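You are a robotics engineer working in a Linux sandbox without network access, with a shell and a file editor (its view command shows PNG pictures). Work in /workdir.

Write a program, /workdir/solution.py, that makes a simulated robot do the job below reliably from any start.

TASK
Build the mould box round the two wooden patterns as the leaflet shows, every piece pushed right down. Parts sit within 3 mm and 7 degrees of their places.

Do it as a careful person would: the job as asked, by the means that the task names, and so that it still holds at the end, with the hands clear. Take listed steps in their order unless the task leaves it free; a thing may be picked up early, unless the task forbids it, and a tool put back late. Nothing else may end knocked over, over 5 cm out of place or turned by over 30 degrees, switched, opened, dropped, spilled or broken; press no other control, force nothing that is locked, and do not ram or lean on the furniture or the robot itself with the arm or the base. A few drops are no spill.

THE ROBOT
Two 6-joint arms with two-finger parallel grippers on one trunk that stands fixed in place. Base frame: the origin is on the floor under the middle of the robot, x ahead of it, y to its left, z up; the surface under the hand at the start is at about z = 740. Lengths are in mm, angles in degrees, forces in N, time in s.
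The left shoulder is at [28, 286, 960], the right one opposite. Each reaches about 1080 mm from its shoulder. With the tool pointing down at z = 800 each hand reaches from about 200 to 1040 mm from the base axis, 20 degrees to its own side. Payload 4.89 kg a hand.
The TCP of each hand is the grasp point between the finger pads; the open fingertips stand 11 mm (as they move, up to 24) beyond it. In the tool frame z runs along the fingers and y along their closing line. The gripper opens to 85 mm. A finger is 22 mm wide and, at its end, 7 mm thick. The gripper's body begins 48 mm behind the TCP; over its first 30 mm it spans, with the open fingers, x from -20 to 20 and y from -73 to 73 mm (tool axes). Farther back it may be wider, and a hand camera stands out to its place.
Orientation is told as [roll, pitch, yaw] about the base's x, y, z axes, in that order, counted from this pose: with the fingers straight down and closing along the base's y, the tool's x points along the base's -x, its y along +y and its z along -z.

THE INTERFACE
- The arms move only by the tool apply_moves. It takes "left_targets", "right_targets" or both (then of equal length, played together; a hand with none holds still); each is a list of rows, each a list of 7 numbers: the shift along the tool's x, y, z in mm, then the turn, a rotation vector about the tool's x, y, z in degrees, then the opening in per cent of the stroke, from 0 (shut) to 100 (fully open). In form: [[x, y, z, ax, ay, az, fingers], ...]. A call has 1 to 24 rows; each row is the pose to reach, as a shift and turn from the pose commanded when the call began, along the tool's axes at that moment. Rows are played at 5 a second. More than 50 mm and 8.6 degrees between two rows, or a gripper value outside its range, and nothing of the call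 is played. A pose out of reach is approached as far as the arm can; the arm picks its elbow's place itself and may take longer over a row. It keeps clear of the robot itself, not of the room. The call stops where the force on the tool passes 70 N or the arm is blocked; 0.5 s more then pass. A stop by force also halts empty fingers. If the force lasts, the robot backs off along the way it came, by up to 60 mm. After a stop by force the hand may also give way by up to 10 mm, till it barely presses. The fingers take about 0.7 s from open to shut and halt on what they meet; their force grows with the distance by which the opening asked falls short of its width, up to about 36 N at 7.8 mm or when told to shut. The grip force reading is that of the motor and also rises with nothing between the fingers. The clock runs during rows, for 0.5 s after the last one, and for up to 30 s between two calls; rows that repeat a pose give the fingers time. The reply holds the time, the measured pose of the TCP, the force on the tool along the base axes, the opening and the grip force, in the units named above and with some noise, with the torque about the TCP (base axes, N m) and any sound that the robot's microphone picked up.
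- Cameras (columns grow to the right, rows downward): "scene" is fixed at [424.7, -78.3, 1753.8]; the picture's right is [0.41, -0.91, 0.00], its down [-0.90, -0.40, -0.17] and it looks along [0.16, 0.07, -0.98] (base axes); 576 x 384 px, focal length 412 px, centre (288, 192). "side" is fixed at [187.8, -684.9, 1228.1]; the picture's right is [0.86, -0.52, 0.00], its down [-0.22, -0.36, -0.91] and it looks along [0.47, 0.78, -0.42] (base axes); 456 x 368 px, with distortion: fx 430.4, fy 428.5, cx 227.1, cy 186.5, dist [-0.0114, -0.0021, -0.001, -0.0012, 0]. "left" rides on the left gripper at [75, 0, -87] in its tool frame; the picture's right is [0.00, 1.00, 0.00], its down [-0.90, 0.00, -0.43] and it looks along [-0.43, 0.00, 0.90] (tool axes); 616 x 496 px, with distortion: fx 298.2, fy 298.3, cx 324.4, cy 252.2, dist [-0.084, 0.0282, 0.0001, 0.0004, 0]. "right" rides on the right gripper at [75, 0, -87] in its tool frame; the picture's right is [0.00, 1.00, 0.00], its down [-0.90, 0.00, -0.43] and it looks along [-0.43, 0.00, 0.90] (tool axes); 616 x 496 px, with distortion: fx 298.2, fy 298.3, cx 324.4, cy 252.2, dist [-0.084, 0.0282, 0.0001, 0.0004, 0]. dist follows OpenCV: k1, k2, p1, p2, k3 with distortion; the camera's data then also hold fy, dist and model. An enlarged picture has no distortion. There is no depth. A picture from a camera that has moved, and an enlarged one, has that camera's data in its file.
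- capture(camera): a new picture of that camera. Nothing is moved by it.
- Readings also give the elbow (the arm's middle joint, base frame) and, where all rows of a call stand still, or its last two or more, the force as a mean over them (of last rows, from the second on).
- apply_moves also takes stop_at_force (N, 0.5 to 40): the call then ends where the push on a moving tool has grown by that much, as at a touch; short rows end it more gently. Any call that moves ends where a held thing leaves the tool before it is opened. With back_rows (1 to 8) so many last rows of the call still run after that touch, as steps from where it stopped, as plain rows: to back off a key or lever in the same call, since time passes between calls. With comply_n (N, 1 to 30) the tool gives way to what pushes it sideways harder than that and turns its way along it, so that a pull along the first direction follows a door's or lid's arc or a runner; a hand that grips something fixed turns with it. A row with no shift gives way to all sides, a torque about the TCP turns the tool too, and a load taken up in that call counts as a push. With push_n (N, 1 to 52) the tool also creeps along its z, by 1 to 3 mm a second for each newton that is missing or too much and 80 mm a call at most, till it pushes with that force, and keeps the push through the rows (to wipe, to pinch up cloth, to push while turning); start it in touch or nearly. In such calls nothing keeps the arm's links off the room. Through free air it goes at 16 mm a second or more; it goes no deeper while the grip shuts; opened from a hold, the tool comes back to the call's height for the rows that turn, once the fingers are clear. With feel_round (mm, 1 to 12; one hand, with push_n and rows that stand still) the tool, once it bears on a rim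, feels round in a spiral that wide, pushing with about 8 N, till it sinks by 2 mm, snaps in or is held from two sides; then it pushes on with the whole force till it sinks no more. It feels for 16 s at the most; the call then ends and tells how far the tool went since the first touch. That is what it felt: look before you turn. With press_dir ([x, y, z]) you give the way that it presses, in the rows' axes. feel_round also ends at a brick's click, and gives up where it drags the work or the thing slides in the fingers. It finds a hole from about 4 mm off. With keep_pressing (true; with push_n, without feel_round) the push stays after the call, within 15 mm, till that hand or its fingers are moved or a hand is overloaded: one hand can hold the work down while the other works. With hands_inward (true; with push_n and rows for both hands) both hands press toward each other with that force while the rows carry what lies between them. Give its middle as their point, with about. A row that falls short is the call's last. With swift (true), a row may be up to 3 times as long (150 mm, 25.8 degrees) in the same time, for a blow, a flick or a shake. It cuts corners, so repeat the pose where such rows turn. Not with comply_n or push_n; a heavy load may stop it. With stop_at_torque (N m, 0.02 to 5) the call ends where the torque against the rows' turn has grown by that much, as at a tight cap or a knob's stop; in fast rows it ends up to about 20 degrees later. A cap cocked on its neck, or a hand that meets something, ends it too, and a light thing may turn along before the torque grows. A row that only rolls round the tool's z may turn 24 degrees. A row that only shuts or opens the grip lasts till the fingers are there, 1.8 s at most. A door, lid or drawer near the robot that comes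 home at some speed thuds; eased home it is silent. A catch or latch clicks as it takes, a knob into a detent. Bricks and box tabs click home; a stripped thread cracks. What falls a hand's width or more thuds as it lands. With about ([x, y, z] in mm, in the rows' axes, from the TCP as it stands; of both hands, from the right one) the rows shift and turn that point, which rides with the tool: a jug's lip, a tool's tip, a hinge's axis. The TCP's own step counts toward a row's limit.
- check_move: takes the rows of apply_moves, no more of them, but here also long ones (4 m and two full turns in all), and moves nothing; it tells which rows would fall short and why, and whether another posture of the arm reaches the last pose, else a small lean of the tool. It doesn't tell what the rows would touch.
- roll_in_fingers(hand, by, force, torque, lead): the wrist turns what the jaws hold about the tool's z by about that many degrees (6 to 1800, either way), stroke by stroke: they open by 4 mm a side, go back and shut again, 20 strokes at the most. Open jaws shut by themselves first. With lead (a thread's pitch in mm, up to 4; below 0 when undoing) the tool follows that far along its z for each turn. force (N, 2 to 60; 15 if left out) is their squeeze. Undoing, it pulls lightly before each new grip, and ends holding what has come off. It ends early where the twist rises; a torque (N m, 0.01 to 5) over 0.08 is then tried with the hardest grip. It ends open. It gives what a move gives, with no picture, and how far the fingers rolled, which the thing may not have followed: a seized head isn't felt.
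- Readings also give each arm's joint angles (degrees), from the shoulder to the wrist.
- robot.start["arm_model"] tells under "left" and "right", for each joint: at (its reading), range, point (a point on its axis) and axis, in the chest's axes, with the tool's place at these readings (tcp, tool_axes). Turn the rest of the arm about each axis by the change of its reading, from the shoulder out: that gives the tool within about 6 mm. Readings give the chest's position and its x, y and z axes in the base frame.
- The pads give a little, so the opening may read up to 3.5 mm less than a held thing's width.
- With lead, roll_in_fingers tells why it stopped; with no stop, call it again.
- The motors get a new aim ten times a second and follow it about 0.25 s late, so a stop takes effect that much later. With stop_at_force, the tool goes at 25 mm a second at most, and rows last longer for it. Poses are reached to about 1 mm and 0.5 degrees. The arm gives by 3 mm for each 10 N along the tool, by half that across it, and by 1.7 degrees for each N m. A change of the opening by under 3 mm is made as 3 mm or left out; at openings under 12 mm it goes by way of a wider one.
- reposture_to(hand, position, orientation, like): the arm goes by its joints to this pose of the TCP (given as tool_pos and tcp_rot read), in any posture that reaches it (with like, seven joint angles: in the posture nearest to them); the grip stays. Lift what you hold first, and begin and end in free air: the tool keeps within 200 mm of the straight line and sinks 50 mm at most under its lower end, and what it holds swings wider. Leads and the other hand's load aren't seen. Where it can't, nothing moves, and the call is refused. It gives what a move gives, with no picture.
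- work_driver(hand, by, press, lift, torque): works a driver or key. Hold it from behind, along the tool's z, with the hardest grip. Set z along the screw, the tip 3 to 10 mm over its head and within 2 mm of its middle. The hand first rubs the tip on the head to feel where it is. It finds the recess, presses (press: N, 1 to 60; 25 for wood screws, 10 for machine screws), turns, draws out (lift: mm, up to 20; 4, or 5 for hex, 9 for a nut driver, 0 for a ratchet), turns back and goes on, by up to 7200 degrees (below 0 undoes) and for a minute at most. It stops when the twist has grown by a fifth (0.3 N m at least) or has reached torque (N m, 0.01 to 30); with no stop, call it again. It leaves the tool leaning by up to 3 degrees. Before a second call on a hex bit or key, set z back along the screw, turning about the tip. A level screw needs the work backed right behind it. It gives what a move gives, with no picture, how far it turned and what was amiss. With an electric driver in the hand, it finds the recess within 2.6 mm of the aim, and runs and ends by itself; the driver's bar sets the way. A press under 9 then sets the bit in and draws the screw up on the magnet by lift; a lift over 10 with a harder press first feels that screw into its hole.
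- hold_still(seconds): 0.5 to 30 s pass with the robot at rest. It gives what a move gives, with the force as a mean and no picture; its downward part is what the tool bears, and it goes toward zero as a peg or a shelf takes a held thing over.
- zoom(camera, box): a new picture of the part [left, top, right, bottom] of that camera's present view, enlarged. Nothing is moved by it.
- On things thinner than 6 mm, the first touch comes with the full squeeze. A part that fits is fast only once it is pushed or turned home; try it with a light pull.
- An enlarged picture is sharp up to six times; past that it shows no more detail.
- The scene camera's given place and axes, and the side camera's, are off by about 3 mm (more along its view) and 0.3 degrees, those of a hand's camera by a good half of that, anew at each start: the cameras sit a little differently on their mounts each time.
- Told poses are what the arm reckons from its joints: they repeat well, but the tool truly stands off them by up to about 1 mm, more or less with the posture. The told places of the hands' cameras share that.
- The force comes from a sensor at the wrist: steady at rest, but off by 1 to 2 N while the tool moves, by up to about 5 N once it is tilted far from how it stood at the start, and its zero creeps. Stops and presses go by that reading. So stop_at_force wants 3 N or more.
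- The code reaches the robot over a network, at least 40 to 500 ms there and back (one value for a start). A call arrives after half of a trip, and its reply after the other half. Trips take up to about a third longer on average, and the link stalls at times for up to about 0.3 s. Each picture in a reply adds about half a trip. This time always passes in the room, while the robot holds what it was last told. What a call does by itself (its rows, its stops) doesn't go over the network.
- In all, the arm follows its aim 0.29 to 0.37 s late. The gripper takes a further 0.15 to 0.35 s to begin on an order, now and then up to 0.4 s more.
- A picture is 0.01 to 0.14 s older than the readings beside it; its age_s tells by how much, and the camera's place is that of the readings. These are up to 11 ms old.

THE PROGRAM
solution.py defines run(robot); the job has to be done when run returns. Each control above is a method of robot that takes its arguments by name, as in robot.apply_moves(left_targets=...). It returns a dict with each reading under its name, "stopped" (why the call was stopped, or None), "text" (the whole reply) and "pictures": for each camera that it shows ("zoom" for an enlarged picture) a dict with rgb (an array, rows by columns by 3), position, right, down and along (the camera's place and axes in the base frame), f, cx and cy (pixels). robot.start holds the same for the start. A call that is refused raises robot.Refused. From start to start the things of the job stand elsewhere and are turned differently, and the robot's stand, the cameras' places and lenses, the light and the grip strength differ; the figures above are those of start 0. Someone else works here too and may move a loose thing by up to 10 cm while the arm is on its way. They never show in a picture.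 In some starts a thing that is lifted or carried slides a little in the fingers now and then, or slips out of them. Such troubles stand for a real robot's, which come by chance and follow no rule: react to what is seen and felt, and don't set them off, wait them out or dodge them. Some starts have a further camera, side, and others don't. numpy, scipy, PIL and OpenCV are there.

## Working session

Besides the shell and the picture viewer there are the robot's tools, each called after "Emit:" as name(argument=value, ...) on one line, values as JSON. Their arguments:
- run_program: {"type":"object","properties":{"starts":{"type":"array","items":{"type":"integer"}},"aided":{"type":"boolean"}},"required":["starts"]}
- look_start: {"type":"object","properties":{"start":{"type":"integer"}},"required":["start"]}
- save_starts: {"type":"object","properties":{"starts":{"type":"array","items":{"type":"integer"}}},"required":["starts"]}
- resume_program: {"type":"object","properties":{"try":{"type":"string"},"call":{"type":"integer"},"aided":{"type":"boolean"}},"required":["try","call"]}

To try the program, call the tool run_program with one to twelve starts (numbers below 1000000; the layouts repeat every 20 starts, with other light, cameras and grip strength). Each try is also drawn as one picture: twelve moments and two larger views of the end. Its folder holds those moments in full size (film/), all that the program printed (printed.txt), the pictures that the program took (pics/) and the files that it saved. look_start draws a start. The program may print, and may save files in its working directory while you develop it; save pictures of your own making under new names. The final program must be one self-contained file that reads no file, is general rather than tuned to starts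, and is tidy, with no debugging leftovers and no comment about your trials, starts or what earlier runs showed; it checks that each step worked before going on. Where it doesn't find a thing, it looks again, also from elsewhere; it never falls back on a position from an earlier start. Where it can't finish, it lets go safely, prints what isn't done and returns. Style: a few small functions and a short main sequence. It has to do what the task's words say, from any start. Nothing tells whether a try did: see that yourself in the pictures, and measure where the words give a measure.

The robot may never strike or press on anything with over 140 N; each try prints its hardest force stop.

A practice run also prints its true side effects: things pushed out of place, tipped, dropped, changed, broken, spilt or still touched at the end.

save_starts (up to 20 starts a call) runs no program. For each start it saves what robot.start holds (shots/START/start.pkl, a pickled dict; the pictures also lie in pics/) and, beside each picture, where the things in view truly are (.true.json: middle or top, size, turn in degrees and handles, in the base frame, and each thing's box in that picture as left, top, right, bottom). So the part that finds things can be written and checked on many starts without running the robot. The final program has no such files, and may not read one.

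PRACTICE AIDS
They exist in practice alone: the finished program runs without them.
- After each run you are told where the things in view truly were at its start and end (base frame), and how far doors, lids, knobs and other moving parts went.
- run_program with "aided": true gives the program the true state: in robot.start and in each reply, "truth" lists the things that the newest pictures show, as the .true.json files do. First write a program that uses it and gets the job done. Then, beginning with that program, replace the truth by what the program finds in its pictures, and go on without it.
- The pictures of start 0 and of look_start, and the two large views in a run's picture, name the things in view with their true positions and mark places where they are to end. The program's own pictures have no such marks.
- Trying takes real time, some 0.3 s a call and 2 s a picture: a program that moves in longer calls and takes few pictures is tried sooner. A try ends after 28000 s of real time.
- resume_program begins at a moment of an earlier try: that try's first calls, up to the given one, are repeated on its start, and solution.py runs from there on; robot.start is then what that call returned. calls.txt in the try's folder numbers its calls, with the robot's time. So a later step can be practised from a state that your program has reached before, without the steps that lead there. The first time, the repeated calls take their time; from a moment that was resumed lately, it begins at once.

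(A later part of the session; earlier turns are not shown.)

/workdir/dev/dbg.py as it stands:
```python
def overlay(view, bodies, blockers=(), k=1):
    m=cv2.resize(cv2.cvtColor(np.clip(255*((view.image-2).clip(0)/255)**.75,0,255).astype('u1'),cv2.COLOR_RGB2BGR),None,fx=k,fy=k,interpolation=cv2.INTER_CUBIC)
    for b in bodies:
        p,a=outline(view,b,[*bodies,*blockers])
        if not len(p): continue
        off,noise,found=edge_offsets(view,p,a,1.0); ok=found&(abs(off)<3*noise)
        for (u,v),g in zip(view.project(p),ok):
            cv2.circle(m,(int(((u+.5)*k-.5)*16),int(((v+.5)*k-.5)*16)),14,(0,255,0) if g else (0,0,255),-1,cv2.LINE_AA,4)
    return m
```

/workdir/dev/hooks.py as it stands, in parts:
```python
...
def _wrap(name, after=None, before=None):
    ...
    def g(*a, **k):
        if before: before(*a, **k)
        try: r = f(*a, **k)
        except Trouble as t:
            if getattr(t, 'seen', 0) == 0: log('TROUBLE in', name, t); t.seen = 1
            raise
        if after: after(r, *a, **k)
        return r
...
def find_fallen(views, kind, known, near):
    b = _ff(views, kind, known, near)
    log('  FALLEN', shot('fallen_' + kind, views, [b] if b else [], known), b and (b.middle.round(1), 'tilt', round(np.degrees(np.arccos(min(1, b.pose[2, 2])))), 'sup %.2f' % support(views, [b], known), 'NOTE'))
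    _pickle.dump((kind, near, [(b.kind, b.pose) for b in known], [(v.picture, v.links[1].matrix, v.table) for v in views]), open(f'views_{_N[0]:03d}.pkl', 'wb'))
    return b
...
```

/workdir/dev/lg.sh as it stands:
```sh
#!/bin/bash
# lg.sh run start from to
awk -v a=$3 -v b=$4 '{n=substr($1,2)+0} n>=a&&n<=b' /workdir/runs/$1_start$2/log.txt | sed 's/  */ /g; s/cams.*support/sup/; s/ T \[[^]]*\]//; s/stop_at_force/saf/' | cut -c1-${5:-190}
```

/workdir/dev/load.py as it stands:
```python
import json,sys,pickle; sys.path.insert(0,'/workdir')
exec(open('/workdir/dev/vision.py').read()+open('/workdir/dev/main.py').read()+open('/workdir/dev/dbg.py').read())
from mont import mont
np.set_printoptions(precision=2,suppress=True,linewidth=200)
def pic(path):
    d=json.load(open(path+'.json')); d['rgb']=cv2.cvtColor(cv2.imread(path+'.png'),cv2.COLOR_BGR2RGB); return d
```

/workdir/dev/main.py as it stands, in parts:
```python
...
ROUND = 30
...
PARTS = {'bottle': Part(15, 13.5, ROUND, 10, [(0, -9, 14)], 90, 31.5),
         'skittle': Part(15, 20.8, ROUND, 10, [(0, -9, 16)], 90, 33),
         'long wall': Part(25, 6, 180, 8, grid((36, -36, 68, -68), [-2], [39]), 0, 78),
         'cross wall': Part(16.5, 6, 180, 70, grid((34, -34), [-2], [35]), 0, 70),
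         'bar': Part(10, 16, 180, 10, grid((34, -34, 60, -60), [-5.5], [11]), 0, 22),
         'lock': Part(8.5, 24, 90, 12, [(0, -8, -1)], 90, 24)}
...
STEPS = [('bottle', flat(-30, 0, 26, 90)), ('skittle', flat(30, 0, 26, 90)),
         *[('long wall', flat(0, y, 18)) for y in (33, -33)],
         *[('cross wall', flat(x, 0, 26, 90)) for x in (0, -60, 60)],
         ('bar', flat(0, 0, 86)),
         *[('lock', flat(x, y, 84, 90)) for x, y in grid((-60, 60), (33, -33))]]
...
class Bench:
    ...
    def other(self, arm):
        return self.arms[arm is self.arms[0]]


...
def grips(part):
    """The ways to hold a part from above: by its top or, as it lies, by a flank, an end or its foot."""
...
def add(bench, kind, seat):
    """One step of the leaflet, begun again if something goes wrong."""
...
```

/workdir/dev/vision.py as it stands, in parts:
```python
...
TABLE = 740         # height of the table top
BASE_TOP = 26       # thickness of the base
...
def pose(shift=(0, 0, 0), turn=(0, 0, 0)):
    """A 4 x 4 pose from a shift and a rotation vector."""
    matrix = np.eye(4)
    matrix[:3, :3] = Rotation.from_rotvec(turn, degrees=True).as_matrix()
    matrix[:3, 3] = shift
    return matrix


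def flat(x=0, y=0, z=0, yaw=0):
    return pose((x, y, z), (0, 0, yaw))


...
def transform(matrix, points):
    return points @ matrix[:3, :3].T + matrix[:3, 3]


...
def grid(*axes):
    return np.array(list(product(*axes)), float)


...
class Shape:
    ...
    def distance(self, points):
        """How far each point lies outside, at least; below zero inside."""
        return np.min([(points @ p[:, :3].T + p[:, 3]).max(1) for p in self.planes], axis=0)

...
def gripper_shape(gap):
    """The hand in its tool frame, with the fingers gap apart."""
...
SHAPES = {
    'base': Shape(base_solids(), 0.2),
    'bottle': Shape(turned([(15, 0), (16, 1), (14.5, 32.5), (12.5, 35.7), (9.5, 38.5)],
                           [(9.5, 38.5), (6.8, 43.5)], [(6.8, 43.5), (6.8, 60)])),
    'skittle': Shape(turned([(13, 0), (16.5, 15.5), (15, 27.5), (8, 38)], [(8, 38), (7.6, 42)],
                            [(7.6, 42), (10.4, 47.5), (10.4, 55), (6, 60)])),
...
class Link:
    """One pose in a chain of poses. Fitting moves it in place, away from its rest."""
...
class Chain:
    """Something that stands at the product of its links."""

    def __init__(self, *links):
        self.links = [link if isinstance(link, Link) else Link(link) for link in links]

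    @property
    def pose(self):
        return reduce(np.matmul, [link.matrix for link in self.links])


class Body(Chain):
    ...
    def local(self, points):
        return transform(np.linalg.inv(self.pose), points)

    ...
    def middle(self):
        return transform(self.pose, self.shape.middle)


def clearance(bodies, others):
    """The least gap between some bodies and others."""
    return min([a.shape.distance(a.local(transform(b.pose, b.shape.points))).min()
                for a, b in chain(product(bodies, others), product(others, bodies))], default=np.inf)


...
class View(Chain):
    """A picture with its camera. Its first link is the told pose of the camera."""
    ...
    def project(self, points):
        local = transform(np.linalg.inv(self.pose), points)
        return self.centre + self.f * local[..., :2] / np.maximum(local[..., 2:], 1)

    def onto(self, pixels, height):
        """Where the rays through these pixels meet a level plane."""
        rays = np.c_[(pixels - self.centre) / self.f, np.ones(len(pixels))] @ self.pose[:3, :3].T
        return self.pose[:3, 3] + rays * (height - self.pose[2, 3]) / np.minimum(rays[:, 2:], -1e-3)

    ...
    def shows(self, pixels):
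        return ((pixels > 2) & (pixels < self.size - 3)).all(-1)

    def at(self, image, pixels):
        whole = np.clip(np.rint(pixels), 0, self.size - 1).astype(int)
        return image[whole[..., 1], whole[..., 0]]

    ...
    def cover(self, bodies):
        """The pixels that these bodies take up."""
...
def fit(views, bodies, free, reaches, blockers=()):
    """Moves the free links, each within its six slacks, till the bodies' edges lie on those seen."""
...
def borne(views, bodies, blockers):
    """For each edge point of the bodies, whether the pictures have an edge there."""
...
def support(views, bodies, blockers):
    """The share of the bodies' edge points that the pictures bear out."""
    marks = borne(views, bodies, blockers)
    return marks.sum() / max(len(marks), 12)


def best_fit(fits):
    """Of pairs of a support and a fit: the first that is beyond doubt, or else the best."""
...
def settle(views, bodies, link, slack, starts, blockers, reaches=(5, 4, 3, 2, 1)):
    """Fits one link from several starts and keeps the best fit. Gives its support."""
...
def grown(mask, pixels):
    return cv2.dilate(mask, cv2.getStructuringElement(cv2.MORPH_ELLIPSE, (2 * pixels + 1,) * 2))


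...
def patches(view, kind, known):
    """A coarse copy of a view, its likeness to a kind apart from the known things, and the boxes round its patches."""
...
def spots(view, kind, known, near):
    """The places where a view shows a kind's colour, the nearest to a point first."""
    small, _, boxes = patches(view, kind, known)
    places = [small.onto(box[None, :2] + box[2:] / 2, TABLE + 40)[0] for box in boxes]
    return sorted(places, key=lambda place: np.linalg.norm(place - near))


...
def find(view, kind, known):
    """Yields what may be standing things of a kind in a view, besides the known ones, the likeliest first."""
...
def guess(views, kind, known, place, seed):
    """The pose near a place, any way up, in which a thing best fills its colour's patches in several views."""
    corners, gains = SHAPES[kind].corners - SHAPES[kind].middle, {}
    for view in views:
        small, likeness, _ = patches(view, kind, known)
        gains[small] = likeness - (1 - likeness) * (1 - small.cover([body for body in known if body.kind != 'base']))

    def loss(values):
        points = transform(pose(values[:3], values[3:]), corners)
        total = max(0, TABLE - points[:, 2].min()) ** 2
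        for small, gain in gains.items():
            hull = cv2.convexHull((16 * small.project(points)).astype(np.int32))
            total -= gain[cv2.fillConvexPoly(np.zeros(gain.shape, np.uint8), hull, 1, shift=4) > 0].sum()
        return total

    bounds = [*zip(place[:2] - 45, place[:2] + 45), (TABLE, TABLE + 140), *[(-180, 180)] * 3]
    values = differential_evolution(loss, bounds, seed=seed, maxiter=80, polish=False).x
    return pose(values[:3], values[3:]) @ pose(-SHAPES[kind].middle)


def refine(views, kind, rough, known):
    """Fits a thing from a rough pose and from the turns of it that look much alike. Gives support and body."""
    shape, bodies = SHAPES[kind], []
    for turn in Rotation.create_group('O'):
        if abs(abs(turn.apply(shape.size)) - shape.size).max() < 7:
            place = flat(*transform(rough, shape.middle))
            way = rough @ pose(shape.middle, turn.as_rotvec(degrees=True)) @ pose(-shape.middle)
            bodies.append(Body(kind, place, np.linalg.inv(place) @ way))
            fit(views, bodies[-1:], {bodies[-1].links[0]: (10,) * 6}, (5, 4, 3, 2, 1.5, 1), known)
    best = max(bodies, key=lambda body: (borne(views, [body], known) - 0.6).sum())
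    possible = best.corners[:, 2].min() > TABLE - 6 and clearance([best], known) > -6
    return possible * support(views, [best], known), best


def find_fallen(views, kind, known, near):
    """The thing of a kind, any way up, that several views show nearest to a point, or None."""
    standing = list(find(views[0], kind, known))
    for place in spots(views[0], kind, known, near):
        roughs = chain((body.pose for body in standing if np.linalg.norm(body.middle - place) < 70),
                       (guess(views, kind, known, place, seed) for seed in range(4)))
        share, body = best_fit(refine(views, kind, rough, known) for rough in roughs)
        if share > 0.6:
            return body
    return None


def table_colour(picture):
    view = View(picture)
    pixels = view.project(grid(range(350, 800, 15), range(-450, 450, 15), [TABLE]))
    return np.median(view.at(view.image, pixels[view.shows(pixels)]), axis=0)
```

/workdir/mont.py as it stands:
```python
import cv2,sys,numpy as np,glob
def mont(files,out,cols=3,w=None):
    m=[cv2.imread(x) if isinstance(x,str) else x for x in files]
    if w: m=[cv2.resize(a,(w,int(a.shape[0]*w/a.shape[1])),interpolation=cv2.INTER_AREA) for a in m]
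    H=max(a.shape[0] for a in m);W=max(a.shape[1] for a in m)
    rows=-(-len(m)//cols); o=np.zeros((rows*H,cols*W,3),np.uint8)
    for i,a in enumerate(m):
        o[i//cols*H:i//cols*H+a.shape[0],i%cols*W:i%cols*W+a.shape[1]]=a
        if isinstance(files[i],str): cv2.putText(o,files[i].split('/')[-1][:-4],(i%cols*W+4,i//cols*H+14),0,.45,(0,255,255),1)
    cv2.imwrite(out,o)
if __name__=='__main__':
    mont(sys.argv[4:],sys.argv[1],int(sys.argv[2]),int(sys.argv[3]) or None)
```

```bash
cd /workdir && python3 dev/sum.py 024 | sed -n '/start122/,$p' | sed "s/'size': \[[^]]*\], //; s/, 'foot_top_z.*|/ |/; s/, 'NOTE')//; s/array//; s/TROUBLE in/T/" | grep -v "in carry the .* is not in the fingers" | cut -c1-140 | awk '{k=$0; sub(/^ *\[[^]]*\]/,"",k); if (seen[k]++<2 || $1=="##") print}' | sed -n '25,80p'; dev/lg.sh 024 122 286 304 170; dev/lg.sh 024 115 1470 1490 150
```

```text
     [345 673s long wall insert again, off 7.33
     [350 688s long wall insert again, off 7.24
     [360 714s long wall dbg 77 hold [ 0.79  0.05  3.78  0.16 -2.3   0.07] sup [0.97 0.98 0.92 1.  ]
     [360 714s] T push_home the long wall is not right down | long wall
     [376 740s] FALLEN 81 (([451.2, 67.3, 799.9]), 'tilt', 3, 'sup 0.93' | long wall
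     [388 774s long wall insert again, off 7.34
     [393 791s long wall insert again, off 7.29
     [398 808s long wall insert again, off 7.19
     [425 874s] T carry the cross wall is not in the fingers | cross wall
     [451 911s] FALLEN 103 (([ 413.6, -167.5, 780.5]), 'tilt', 0, 'sup 0.91' | cross wall
     [464 935s] NOTE dropped at [434.4 -98.25 957.55] | cross wall
     [464 935s] T carry the cross wall is not in the fingers | cross wall
     [469 943s] NOTE truth [{'centre': [432.0, -136.0, 760.0], 'yaw': 3.0, 'tilt': 62 | cross wall
     [479 960s] FALLEN 109 (([ 427.9, -105.9, 795.4]), 'tilt', 174, 'sup 0.81' | cross wall
     [483 968s cross wall took dbg 110 sup 0.43
     [483 968s] T pick the cross wall is no longer there | cross wall
     [498 994s] FALLEN 112 (([ 430.1, -131.3, 780.8]), 'tilt', 52, 'sup 0.61' | cross wall
     [501 1001s cross wall took dbg 113 sup 0.62
     [501 1001s] T pick the left hand fell short | cross wall
     [504 1003s] T withdraw the left hand fell short | cross wall
     [507 1006s] T withdraw the left hand fell short | cross wall
     [507 1006s] T add the cross wall could not be put in | cross wall
## 024_start123 [486 860s] end feels  max off 1.02
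     [6 6s] NOTE first [3] | 
     [65 94s] T carry the skittle is not in the fingers | skittle
     [81 128s] FALLEN 15 (([581.5, 38.8, 781.3]), 'tilt', 98, 'sup 0.89' | skittle
     [91 144s] -- hand_over NOTE | skittle
     [188 317s] NOTE dropped at [531.55 219.9 956.95] | long wall
     [193 322s] NOTE truth [{'centre': [551.0, 258.0, 769.0], 'yaw': -104.0, 'tilt': 90 | long wall
     [203 336s] FALLEN 43 (([552. , 260. , 767.6]), 'tilt', 89, 'sup 0.96' | long wall
     [226 368s] FALLEN 47 (([552.9, 260.5, 766.8]), 'tilt', 88, 'sup 0.98' | long wall
     [236 385s] -- hand_over NOTE | long wall
     [294 492s] NOTE dropped at [569.45 -92.6 957. ] | cross wall
     [299 499s] NOTE truth [] | cross wall
     [321 529s] FALLEN 66 (([ 573.8, -141.7, 781.4]), 'tilt', 0, 'sup 0.85' | cross wall
     [379 642s] FALLEN 77 (([ 555.6, -100.7, 781.1]), 'tilt', 0, 'sup 0.90' | cross wall
     [390 660s] NOTE dropped at [555.9 -99.7 957.5] | cross wall
     [395 667s] NOTE truth [{'centre': [510.0, -76.0, 758.0], 'yaw': 37.0, 'tilt': 116 | cross wall
     [405 692s] FALLEN 81 (([528.5, -67.8, 780. ]), 'tilt', 109, 'sup 0.80' | cross wall
     [409 703s cross wall took dbg 82 sup 0.29
     [409 703s] T pick the cross wall is no longer there | cross wall
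     [423 727s] FALLEN 84 (([507.9, -66.7, 773.6]), 'tilt', 128, 'sup 0.80' | cross wall
     [427 739s cross wall took dbg 85 sup 0.4
     [441 770s] FALLEN 87 (([528.6, -68.2, 779.3]), 'tilt', 108, 'sup 0.70' | cross wall
     [445 780s cross wall took dbg 88 sup 0.3
     [460 804s] FALLEN 90 (([508.1, -66. , 776. ]), 'tilt', 126, 'sup 0.76' | cross wall
     [464 816s cross wall took dbg 91 sup 0.38
     [478 840s] FALLEN 93 (([507.2, -64.3, 776.8]), 'tilt', 130, 'sup 0.76' | cross wall
     [482 851s cross wall took dbg 94 sup 0.3
     [482 851s] T add the cross wall could not be put in | cross wall
[286 528s] l 2 {'saf': 8} [454.2, 76.5, 868.0] [-0.4, -4.8, -93.6] F [0.9, 0.2, 0.4] gap 17.9 
[287 531s] l 1 {'saf': 8} [452.9, 74.2, 840.7] [-0.4, -4.8, -93.6] F [1.3, 0.0, 0.8] gap 17.9 
[288 532s] l 2 [452.9, 74.1, 840.7] [-0.4, -4.8, -93.6] F [1.2, 0.1, 0.7] gap 17.9 
[289 536s] l 2 [452.8, 74.1, 840.7] [-0.4, -4.8, -93.5] F [1.1, 0.1, 0.6] gap 5.9 
[289 536s] took 62 [452.9 68.17 763.59 0.3 4.69 86.52] support 0.98 tool [452.95 74.15 840.64 -4.75 0.68 -68.55]
[289 536s] -- carry 
[291 545s] r 15 [250.8, -101.5, 1002.3] [-0.2, -20.0, 40.2] F [0.0, -0.2, 0.6] gap 85.1 
[291 545s] -- push_home 
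[293 548s] measure 63 off 12.61 base [485.18 67.37 739.41 0.04 -0.01 -93.49] hold [-1.08 0.14 0.22 -0.1 0.64 0.09] part-seat [ 0.61 -0.1 6.79 -0.54 -4.15 0.06] sup [0.93 
[293 548s] insert home [451.89 69.2 834.09 0.13 -0.65 -93.58]
[294 554s] l 1 {'saf': 20} [452.2, 69.8, 839.2] [-0.1, -0.8, -93.6] F [-0.5, 4.0, 0.4] gap 5.9 
[295 558s] l 4 {'saf': 12} [452.2, 69.8, 839.1] [0.0, -0.7, -93.5] F [0.6, 0.9, 0.9] gap 5.9 STOP row 4 (left hand): force 
[296 563s] l 7 {'saf': 28} [452.2, 70.7, 837.6] [0.1, -0.8, -93.5] F [1.3, 3.1, 1.6] gap 5.9 STOP row 6 (left hand): force 
[298 566s] measure 64 off 7.24 base [485.37 67.39 739.39 0.04 0.01 -93.48] hold [ 0.98 0.11 0.8 -0.06 -1.42 0.09] part-seat [ 0.75 -0.06 4.14 -0. -2.23 0.07] sup [0.97 0.
[298 566s] insert home [452.13 68.49 833.48 0.1 1.43 -93.57]
[299 570s] l 1 {'saf': 20} [451.8, 69.7, 837.9] [0.2, 1.5, -93.5] F [1.3, 9.5, 3.6] gap 5.9 
[300 573s] l 3 {'saf': 12} [451.9, 69.6, 837.8] [0.2, 1.7, -93.5] F [1.5, 5.6, 1.3] gap 5.9 STOP row 3 (left hand): force 
[301 578s] l 8 {'saf': 34} [452.2, 69.5, 837.8] [0.0, 2.0, -93.5] F [0.9, 5.0, 1.3] gap 5.9 STOP row 7 (left hand): force 
[303 581s] measure 65 off 7.29 base [485.34 67.42 739.44 0.03 0.01 -93.48] hold [ 3.54 0.11 0.79 -0.05 -4.21 0.07] part-seat [ 0.82 -0.08 4.18 -0.08 -2.22 0.06] sup [0.97
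[303 581s] insert home [452.05 67.37 833.59 0.07 4.22 -93.55]
[304 586s] l 1 {'saf': 20} [451.8, 68.0, 838.2] [0.1, 3.8, -93.4] F [0.2, 11.6, 4.8] gap 5.9 
[1470 3113s] found long wall [ 792.35 -222.14 745.99 -0.02 0. 143.24] support 0.49 162
[1470 3113s] found long wall [570.37 141.38 745.98 0. 0.01 85.2 ] support 0.23 163
[1470 3113s] refined [563.23 136.23 818.45] tilt 176 sup 0.33
[1470 3114s] refined [602.44 157.96 767.78] tilt 89 sup 0.96
[1470 3114s] FALLEN 164 (array([602.4, 158. , 767.8]), 'tilt', 89, 'sup 0.96', 'NOTE')
[1470 3114s] found cross wall [ 635.3 -191.74 744.23 -0. 0.07 177.89] support 0.89 
[1470 3115s] take right [563.46 156.7 767.13 -89.04 -1.46 -88.18] ['cross wall']
[1472 3118s] r 16 [600.8, 195.6, 891.7] [-1.2, 1.4, 91.7] F [-0.5, 0.1, 0.4] gap 85.1 
[1473 3120s] r 3 {'saf': 10} [601.0, 196.2, 828.4] [-1.2, 1.4, 91.7] F [-1.2, 0.7, 0.1] gap 85.1 
[1475 3121s] r 2 {'saf': 8} [600.4, 194.1, 807.1] [-0.7, 1.4, 91.7] F [-1.5, 0.4, 0.1] gap 85.1 
[1476 3122s] r 1 {'saf': 8} [600.5, 194.0, 775.8] [-0.7, 1.4, 91.7] F [-1.1, -0.3, 0.2] gap 85.1 
[1477 3123s] r 2 [600.6, 194.0, 777.9] [-0.7, 1.4, 91.7] F [-0.5, 0.1, 0.4] gap 85.1 
[1478 3126s] r 2 [600.5, 194.1, 779.0] [-0.8, 1.5, 91.9] F [-1.6, -0.5, 3.8] gap 77.9 
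[1478 3126s] took 165 [562.96 156.53 766.99 -89.1 -1.42 -88.18] support 0.99 tool [600.57 194.03 778.15 -1.38 -0.79 66.74]
[1478 3126s] -- carry 
[1479 3129s] r 2 {'saf': 25} [600.7, 194.0, 798.1] [-0.8, 1.4, 91.8] F [-0.8, 0.7, -0.1] gap 77.9 
[1480 3130s] r 5 [600.6, 194.4, 896.7] [-0.8, 1.4, 91.8] F [-1.5, -0.7, -0.9] gap 77.9 
[1480 3130s] -- hand_over NOTE
[1483 3131s] check left hand would fall short: row 7, 8, 9, 10, 11, 12 (row 7: row 7: the arm would meet the other arm; short by 13.0 mm an
[1485 3131s] check left hand would fall short: row 7, 8, 9, 10, 11, 12 (row 7: row 7: the arm would meet the other arm; short by 10.0 mm an
[1487 3132s] check right hand would fall short: row 14, 15 (row 14: joint 6 at 1 is at the shoulder); short by 4.0 mm and 72.0 degrees; ano
[1489 3132s] check left hand would fall short: row 7, 8, 9, 10, 11, 12 (row 7: row 7: the arm would meet the other arm; short by 10.0 mm an
[1490 3133s] check right hand would fall short: row 14, 15 (row 14: joint 6 at 1 is at the shoulder); short by 4.0 mm and 72.0 degrees; ano
```

```bash
cd /workdir && ls runs/024_start118/*fallen_cross* | head; python3 mont.py /tmp/a.jpg 1 1300 runs/024_start122/dbg_109*.jpg runs/024_start123/dbg_081*.jpg $(ls runs/024_start118/*fallen_cross* | sed -n '4p')
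```

```text
runs/024_start118/dbg_085_fallen_crosswall.jpg
runs/024_start118/dbg_088_fallen_crosswall.jpg
runs/024_start118/dbg_096_fallen_crosswall.jpg
runs/024_start118/dbg_098_fallen_crosswall.jpg
runs/024_start118/dbg_100_fallen_crosswall.jpg
runs/024_start118/dbg_102_fallen_crosswall.jpg
runs/024_start118/dbg_104_fallen_crosswall.jpg
runs/024_start118/dbg_106_fallen_crosswall.jpg
runs/024_start118/dbg_108_fallen_crosswall.jpg
```

View /tmp/a.jpg

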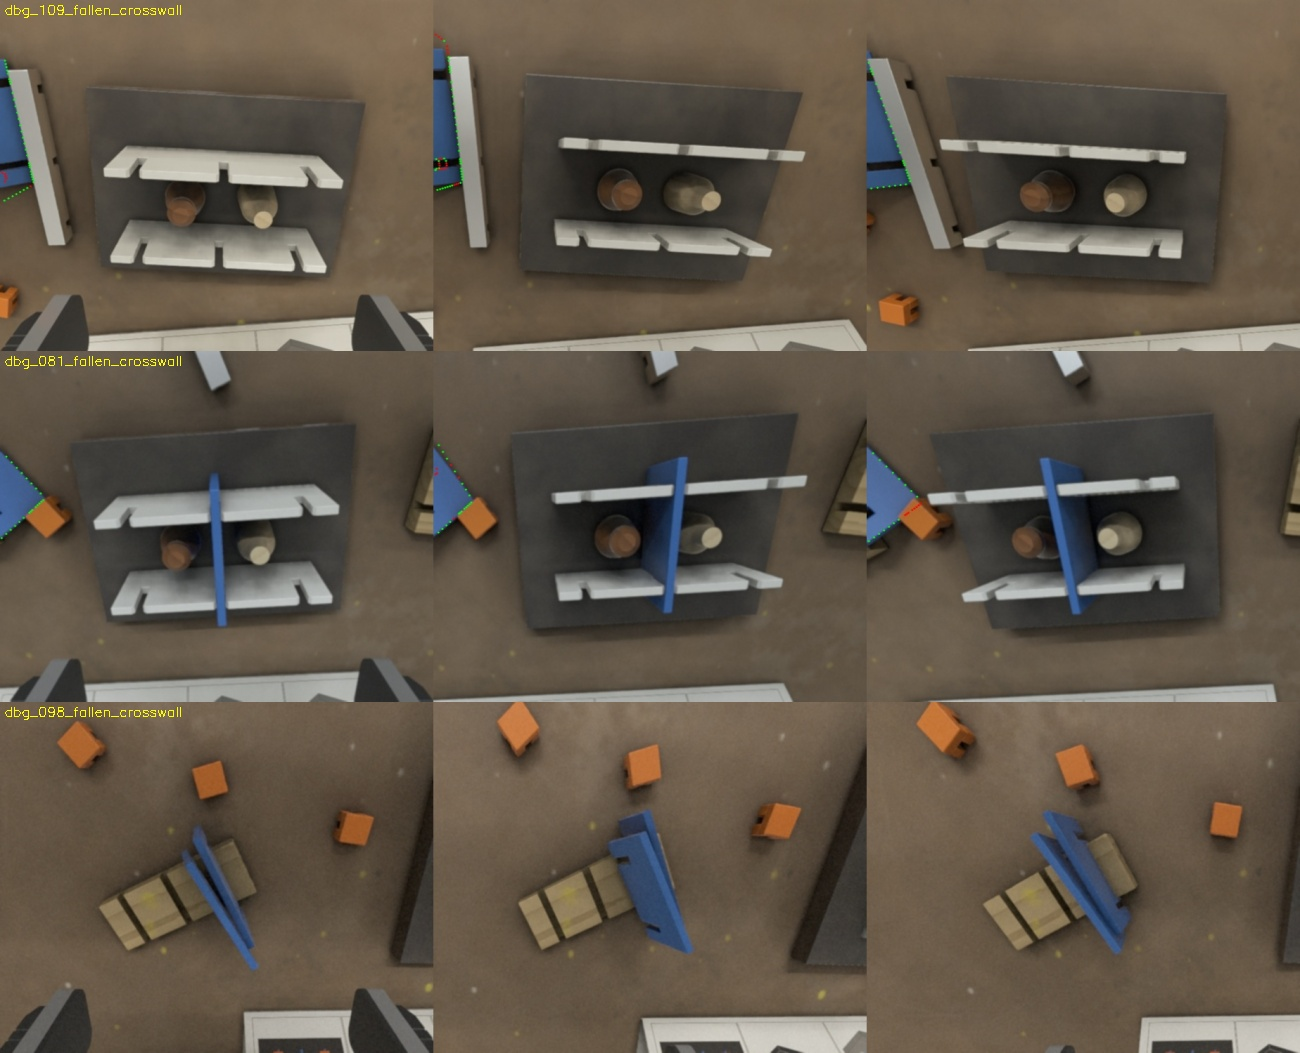

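```bash
cd /workdir && cp dev/vision.py dev/vision_v3.py && cp dev/main.py dev/main_v3.py && python3 - <<'E'
s=open('dev/vision.py').read()
def rep(a,b):
    global s
    assert s.count(a)==1,(s.count(a),a)
    s=s.replace(a,b)
rep('''    @property
    def corners(self):
        return transform(self.pose, self.shape.corners)
''','''    def gap_to(self, other):
        """How far the other body's edges stay outside this one."""
        return self.shape.distance(self.local(transform(other.pose, other.shape.points))).min()

    @property
    def corners(self):
        return transform(self.pose, self.shape.corners)
''')
rep('''    return min([a.shape.distance(a.local(transform(b.pose, b.shape.points))).min()
                for a, b in chain(product(bodies, others), product(others, bodies))], default=np.inf)
''','''    return min([min(a.gap_to(b), b.gap_to(a)) for a, b in product(bodies, others)], default=np.inf)
''')
rep('''    def at(self, image, pixels):''','''    def frames(self, body):
        """The share of a body that lies within the picture."""
        return self.shows(self.project(body.corners)).mean()

    def at(self, image, pixels):''')
rep('''    corners, gains = SHAPES[kind].corners - SHAPES[kind].middle, {}
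    for view in views:
        small, likeness, _ = patches(view, kind, known)
        gains[small] = likeness - (1 - likeness) * (1 - small.cover([body for body in known if body.kind != 'base']))

    def loss(values):
        points = transform(pose(values[:3], values[3:]), corners)
        total = max(0, TABLE - points[:, 2].min()) ** 2
''','''    (base, *others), corners, gains = known, SHAPES[kind].corners - SHAPES[kind].middle, {}
    for view in views:
        small, likeness, _ = patches(view, kind, known)
        gains[small] = likeness - (1 - likeness) * (1 - small.cover(others))

    def loss(values):
        points = transform(pose(values[:3], values[3:]), corners)
        in_base = ((110, 80, BASE_TOP) - abs(base.local(points))).min(1)
        total = max(0, TABLE - points[:, 2].min(), in_base.max()) ** 2
''')
rep('''    possible = best.corners[:, 2].min() > TABLE - 6 and clearance([best], known) > -6
    return possible * support(views, [best], known), best
''','''    room = min(best.corners[:, 2].min() - TABLE, *[body.gap_to(best) for body in known])
    return (room > -6) * np.mean([view.frames(best) for view in views]) * support(views, [best], known), best
''')
open('dev/vision.py','w').write(s)
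E
cat > dev/t_views.py <<'E'
exec(open('/workdir/dev/load.py').read())
import glob,time,re
def load(f):
    kind,near,known,vs=pickle.load(open(f,'rb'))
    known=[Body(k,p) for k,p in known]; known.sort(key=lambda b:b.kind!='base')
    return kind,known,[View(p,Link(e),table=t) for p,e,t in vs]
tilt=lambda b: round(np.degrees(np.arccos(min(1,b.pose[2,2]))))
if __name__=='__main__':
  _rf=refine
  def refine(views,kind,rough,known):
    r=_rf(views,kind,rough,known); print('     rough',Body(kind,rough).middle.round(),tilt(Body(kind,rough)),'->',r[1].middle.round(),tilt(r[1]),'%.2f'%r[0]); return r
  for a in sys.argv[1:]:
    run_,s,n=a.split('/'); f=f'runs/{run_}_start{s}/views_{int(n):03d}.pkl'
    kind,known,views=load(f); t0=time.time()
    near=views[0].onto(views[0].size[None]/2,TABLE+40)[0]
    b=find_fallen(views,kind,known,near)
    print(a,kind,b and (b.middle.round(1),tilt(b)),'%.1fs'%(time.time()-t0),flush=True)
E
python3 dev/t_views.py 024/118/98 024/115/8 024/113/8 024/123/81 2>&1 | head -70
```

```text
     rough [ 554. -270.  781.] 0 -> [ 551. -270.  788.] 2 0.42
     rough [ 541. -271.  799.] 169 -> [ 541. -270.  800.] 14 0.53
     rough [ 541. -271.  798.] 168 -> [ 541. -270.  799.] 13 0.51
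     rough [ 541. -272.  798.] 167 -> [ 541. -270.  799.] 13 0.51
     rough [ 541. -272.  800.] 12 -> [ 541. -270.  799.] 13 0.50
024/118/98 cross wall None 8.9s
     rough [602.  14. 770.] 0 -> [602.  16. 765.] 4 0.00
     rough [594.  13. 762.] 178 -> [592.  15. 766.] 171 0.00
     rough [593.  12. 764.] 178 -> [593.  15. 766.] 172 0.00
     rough [593.  12. 795.] 1 -> [593.  11. 796.] 0 0.97
024/115/8 bottle (array([593.2,  11.2, 796.2]), 0) 9.6s
     rough [464. 102. 770.] 0 -> [464.  99. 771.] 4 0.00
     rough [459.  98. 767.] 171 -> [462.  96. 766.] 176 0.00
     rough [418. 114. 867.] 142 -> [418. 114. 867.] 142 0.00
     rough [463.  95. 796.] 2 -> [463.  95. 795.] 0 0.95
024/113/8 bottle (array([462.8,  94.5, 795.3]), 0) 9.3s
     rough [503. -37. 781.] 0 -> [506. -38. 782.] 4 0.14
     rough [527. -65. 784.] 75 -> [529. -68. 780.] 109 0.17
     rough [526. -65. 784.] 77 -> [528. -68. 780.] 109 0.17
     rough [527. -62. 786.] 72 -> [535. -73. 784.] 119 0.12
     rough [528. -64. 784.] 67 -> [528. -68. 779.] 108 0.17
024/123/81 cross wall None 6.0s
```

```bash
cd /workdir && python3 - <<'E'
s=open('dev/vision.py').read()
def rep(a,b):
    global s
    assert s.count(a)==1,(s.count(a),a)
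    s=s.replace(a,b)
rep("total = max(0, TABLE - points[:, 2].min(), in_base.max()) ** 2","total = 8 * max(0, TABLE - points[:, 2].min(), in_base.max()) ** 2")
a=s.index('def refine('); b=s.index('def table_colour')
s=s[:a]+'''def refine(views, kind, rough, known):
    """Fits a thing from a rough pose and from the turns of it that look much alike. Gives support and body."""
    shape, bodies, slack, reaches = SHAPES[kind], [], (10,) * 6, (5, 4, 3, 2, 1.5, 1)
    for turn in Rotation.create_group('O'):
        if abs(abs(turn.apply(shape.size)) - shape.size).max() < 7:
            bodies.append(Body(kind, rough @ pose(shape.middle, turn.as_rotvec(degrees=True)), pose(-shape.middle)))
            fit(views, bodies[-1:], {bodies[-1].links[0]: slack}, reaches, known)
    best = max(bodies, key=lambda body: (borne(views, [body], known) - 0.6).sum())
    starts = [pose((x, y, 0), (lean, 0, 0)) for x, y, lean in grid((0, 9, -9), (0, 6, -6), (0, 6, -6))]
    share = settle(views, [best], best.links[0], slack, starts, known, reaches[2:])
    room = min(best.corners[:, 2].min() - TABLE, *[body.gap_to(best) for body in known])
    return share * (room > -6) * np.mean([view.frames(best) for view in views]), best


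def find_fallen(views, kind, known, near):
    """The thing of a kind, any way up, that several views show nearest to a point, or None."""
    standing = list(find(views[0], kind, known))
    for place in spots(views[0], kind, known, near):
        if np.linalg.norm(place - near) < 120:
            roughs = chain((body.pose for body in standing if np.linalg.norm(body.middle - place) < 70),
                           (guess(views, kind, known, place, seed) for seed in range(4)))
            share, body = best_fit(refine(views, kind, rough, known) for rough in roughs)
            if share > 0.6:
                return body
    return None


'''+s[b:]
open('dev/vision.py','w').write(s)
E
python3 dev/t_views.py 024/118/98 024/115/8 024/113/8 024/118/100 024/118/102 2>&1 | head -70
```

```text
     rough [ 554. -270.  781.] 0 -> [ 552. -274.  789.] 5 0.47
     rough [ 541. -272.  799.] 10 -> [ 552. -274.  798.] 11 0.61
     rough [ 542. -272.  800.] 175 -> [ 553. -273.  798.] 9 0.61
     rough [ 541. -271.  799.] 168 -> [ 541. -270.  800.] 13 0.52
     rough [ 541. -273.  797.] 13 -> [ 551. -275.  795.] 11 0.60
024/118/98 cross wall (array([ 553.5, -272.6,  798.3]), 9) 14.2s
     rough [602.  14. 770.] 0 -> [602.  15. 766.] 3 0.00
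     rough [593.  11. 796.] 1 -> [593.  11. 796.] 0 0.97
024/115/8 bottle (array([593.2,  11.2, 796.2]), 0) 2.5s
     rough [464. 102. 770.] 0 -> [464.  99. 770.] 4 0.00
     rough [463.  95. 796.] 2 -> [463.  94. 795.] 0 0.95
024/113/8 bottle (array([462.8,  94.5, 795.4]), 0) 3.4s
     rough [ 548. -274.  781.] 0 -> [ 551. -278.  788.] 8 0.62
     rough [ 541. -272.  799.] 169 -> [ 551. -273.  793.] 10 0.53
     rough [ 541. -272.  799.] 11 -> [ 541. -271.  798.] 13 0.47
     rough [ 540. -272.  798.] 168 -> [ 551. -274.  792.] 10 0.48
     rough [ 541. -272.  799.] 168 -> [ 551. -273.  793.] 10 0.52
024/118/100 cross wall (array([ 550.5, -277.8,  788.5]), 8) 14.8s
     rough [ 545. -267.  780.] 0 -> [ 534. -268.  782.] 3 0.50
     rough [ 540. -271.  800.] 171 -> [ 549. -272.  798.] 6 0.49
     rough [ 541. -272.  799.] 169 -> [ 551. -272.  797.] 8 0.52
     rough [ 540. -272.  798.] 170 -> [ 532. -274.  802.] 10 0.47
     rough [ 541. -271.  800.] 169 -> [ 547. -261.  800.] 14 0.47
024/118/102 cross wall None 14.3s
```

```bash
cd /workdir && cat > dev/t_all.py <<'E'
src=open('/workdir/dev/t_views.py').read().split("if __name__")[0]; exec(src)
k=int(sys.argv[1]); seen=set(); files=[]
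for f in sorted(glob.glob('runs/024_*/views_*.pkl')):
    kind,known,views=load(f); near=views[0].onto(views[0].size[None]/2,TABLE+40)[0]
    key=(f.split('/')[1],kind,len(known),tuple((near/40).round()))
    if key not in seen: seen.add(key); files.append(f)
print(len(files))
for f in files[k::2]:
    kind,known,views=load(f); t0=time.time(); near=views[0].onto(views[0].size[None]/2,TABLE+40)[0]
    standing = list(find(views[0], kind, known))
    for place in spots(views[0], kind, known, near):
        if np.linalg.norm(place - near) < 120:
            roughs = chain((body.pose for body in standing if np.linalg.norm(body.middle - place) < 70),(guess(views, kind, known, place, seed) for seed in range(3)))
            share, b = best_fit(refine(views, kind, rough, known) for rough in roughs)
            fill=np.mean([v.likeness(kind)[v.cover([b])>0].mean() for v in views]); 
            ring=np.mean([v.likeness(kind)[(grown(v.cover([b]),8)-grown(v.cover([b]),3))>0].mean() for v in views])
            print(f[14:17],f[-7:-4],kind,b.middle.round(),tilt(b),'share %.2f fill %.2f ring %.2f'%(share,fill,ring),'%.0fs'%(time.time()-t0),flush=True)
E
(OMP_NUM_THREADS=1 python3 dev/t_all.py 0 > /tmp/all0.txt 2>&1 &) ; (OMP_NUM_THREADS=1 python3 dev/t_all.py 1 > /tmp/all1.txt 2>&1 &)
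cat > /tmp/t.py <<'E'
exec(open('/workdir/dev/load.py').read())
box=[Body('base',flat(500,0,TABLE))]
for kind,seat in STEPS:
    part=Body(kind,box[0].pose@seat); f=PARTS[kind]
    g=grips(part)[0]
    print(kind,[round(clearance([Body('hand',part.pose@flat(yaw=y)@g.tool,shape=gripper_shape(round(f.width+e)))],box),1) for e in (0,6.5) for y in ((0,90,180,270) if f.turn==ROUND else (0,180))])
    box.append(part)
E
python3 /tmp/t.py
```

```text
bottle [np.float64(35.0), np.float64(35.0), np.float64(35.0), np.float64(35.0), np.float64(35.1), np.float64(35.1), np.float64(35.1), np.float64(35.1)]
skittle [np.float64(21.2), np.float64(33.5), np.float64(21.2), np.float64(33.5), np.float64(19.0), np.float64(33.7), np.float64(19.0), np.float64(33.7)]
long wall [np.float64(12.2), np.float64(12.2), np.float64(10.8), np.float64(10.8)]
long wall [np.float64(12.2), np.float64(12.2), np.float64(10.8), np.float64(10.8)]
cross wall [np.float64(3.7), np.float64(3.7), np.float64(2.4), np.float64(2.4)]
cross wall [np.float64(6.1), np.float64(6.1), np.float64(3.2), np.float64(3.2)]
cross wall [np.float64(3.7), np.float64(3.7), np.float64(2.4), np.float64(2.4)]
bar [np.float64(2.0), np.float64(2.0), np.float64(2.2), np.float64(2.2)]
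lock [np.float64(1.5), np.float64(1.5), np.float64(1.9), np.float64(1.9)]
lock [np.float64(1.5), np.float64(1.5), np.float64(1.9), np.float64(1.9)]
lock [np.float64(1.5), np.float64(1.5), np.float64(1.9), np.float64(1.9)]
lock [np.float64(1.5), np.float64(1.5), np.float64(1.9), np.float64(1.9)]
```

```bash
cd /workdir && grep -h -o "'[a-z]* hand out of reach[^:]*'" runs/024_*/log.txt | sort | uniq -c; grep -h -i -m2 "out of reach" runs/024_start119/calls.txt | cut -c1-300; dev/lg.sh 024 122 498 507 260; cat /tmp/all0.txt /tmp/all1.txt | head -5
```

```text
      8 'left hand out of reach, approached as far as the arm can'
     10 'right hand out of reach, approached as far as the arm can'
[498 989s] found cross wall [ 422.51 -109.52 746.27 0. -0. -178.85] support 0.53 111
[498 989s] refined [ 422.78 -102.78 795.98] tilt 179 sup 0.60
[498 990s] refined [ 427.65 -131.55 811.6 ] tilt 147 sup 0.10
[498 991s] refined [ 430.07 -131.29 780.83] tilt 52 sup 0.61
[498 993s] refined [ 430.72 -145.85 764.28] tilt 73 sup 0.43
[498 994s] refined [ 415.59 -136.14 771.79] tilt 59 sup 0.52
[498 994s] FALLEN 112 (array([ 430.1, -131.3, 780.8]), 'tilt', 52, 'sup 0.61', 'NOTE')
[498 994s] found bar [461.48 -90.97 738.99 -0.13 0. 1.36] support 0.99 
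[498 994s] found lock [ 606.17 -163.78 738.92 -0.02 0.03 74.47] support 0.98 
[498 994s] take left [ 429.45 -103.62 759.41 52.25 -1.17 2.2 ] ['bar', 'lock']
[500 1000s] l 11 [435.7, -184.3, 930.3] [49.5, -1.2, 1.8] F [-0.3, -2.0, -0.5] gap 17.9 {'left hand out of reach, approached as far as the arm can': 'row 10 (row 10: joint 3 at its end (1 is at the shoulder); short by 21.0 mm and 3.0 degrees)'}
[501 1001s] l 2 [434.9, -184.6, 930.5] [49.5, -1.2, 1.8] F [0.1, -1.6, -0.7] gap 17.9 {'left hand out of reach, approached as far as the arm can': 'row 1 (row 1: joint 3 at its end (1 is at the shoulder); short by 20.0 mm and 3.0 degrees)'}
[501 1001s] took 113 [ 429.45 -103.62 759.41 52.25 -1.17 2.2 ] support 0.62 tool [ 434.9 -184.6 930.5 49.51 0.67 27.35]
[501 1001s] TROUBLE in pick the left hand fell short
[501 1001s] -- withdraw 
[502 1002s] l 2 [435.0, -184.6, 930.4] [49.5, -1.2, 1.8] F [0.2, -1.9, -0.9] gap 24.9 
[503 1002s] l 2 {'saf': 20} [435.1, -184.4, 931.6] [49.5, -1.2, 1.8] F [0.1, -1.9, -0.9] gap 24.9 {'left hand out of reach, approached as far as the arm can': 'row 1 (row 1: joint 3 at its end (1 is at the shoulder); short by 44.0 mm and 0.0 degrees)'}
[504 1003s] l 2 {'saf': 20} [434.2, -185.2, 931.5] [49.4, -1.2, 1.8] F [-0.1, -2.0, -1.1] gap 24.9 {'left hand out of reach, approached as far as the arm can': 'row 1 (row 1: joint 3 at its end (1 is at the shoulder); short by 44.0 mm and 0.0 degrees)'}
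[504 1003s] TROUBLE in withdraw the left hand fell short
[504 1003s] -- withdraw 
[505 1004s] l 2 [434.5, -185.3, 932.3] [49.4, -1.2, 1.8] F [-0.1, -2.2, -1.1] gap 31.9 
[506 1005s] l 3 {'saf': 20} [434.5, -185.3, 932.3] [49.4, -1.2, 1.8] F [-0.3, -2.3, -1.0] gap 31.9 {'left hand out of reach, approached as far as the arm can': 'row 1 (row 1: joint 3 at its end (1 is at the shoulder); short by 22.0 mm and 0.0 degrees)'}
[507 1006s] l 2 {'saf': 20} [434.0, -185.7, 933.5] [49.3, -1.3, 1.7] F [-0.6, -2.5, -1.1] gap 31.9 {'left hand out of reach, approached as far as the arm can': 'row 1 (row 1: joint 3 at its end (1 is at the shoulder); short by 44.0 mm and 0.0 degrees)'}
[507 1006s] TROUBLE in withdraw the left hand fell short
[507 1006s] TROUBLE in add the cross wall could not be put in
[507 1006s] -- withdraw 
```

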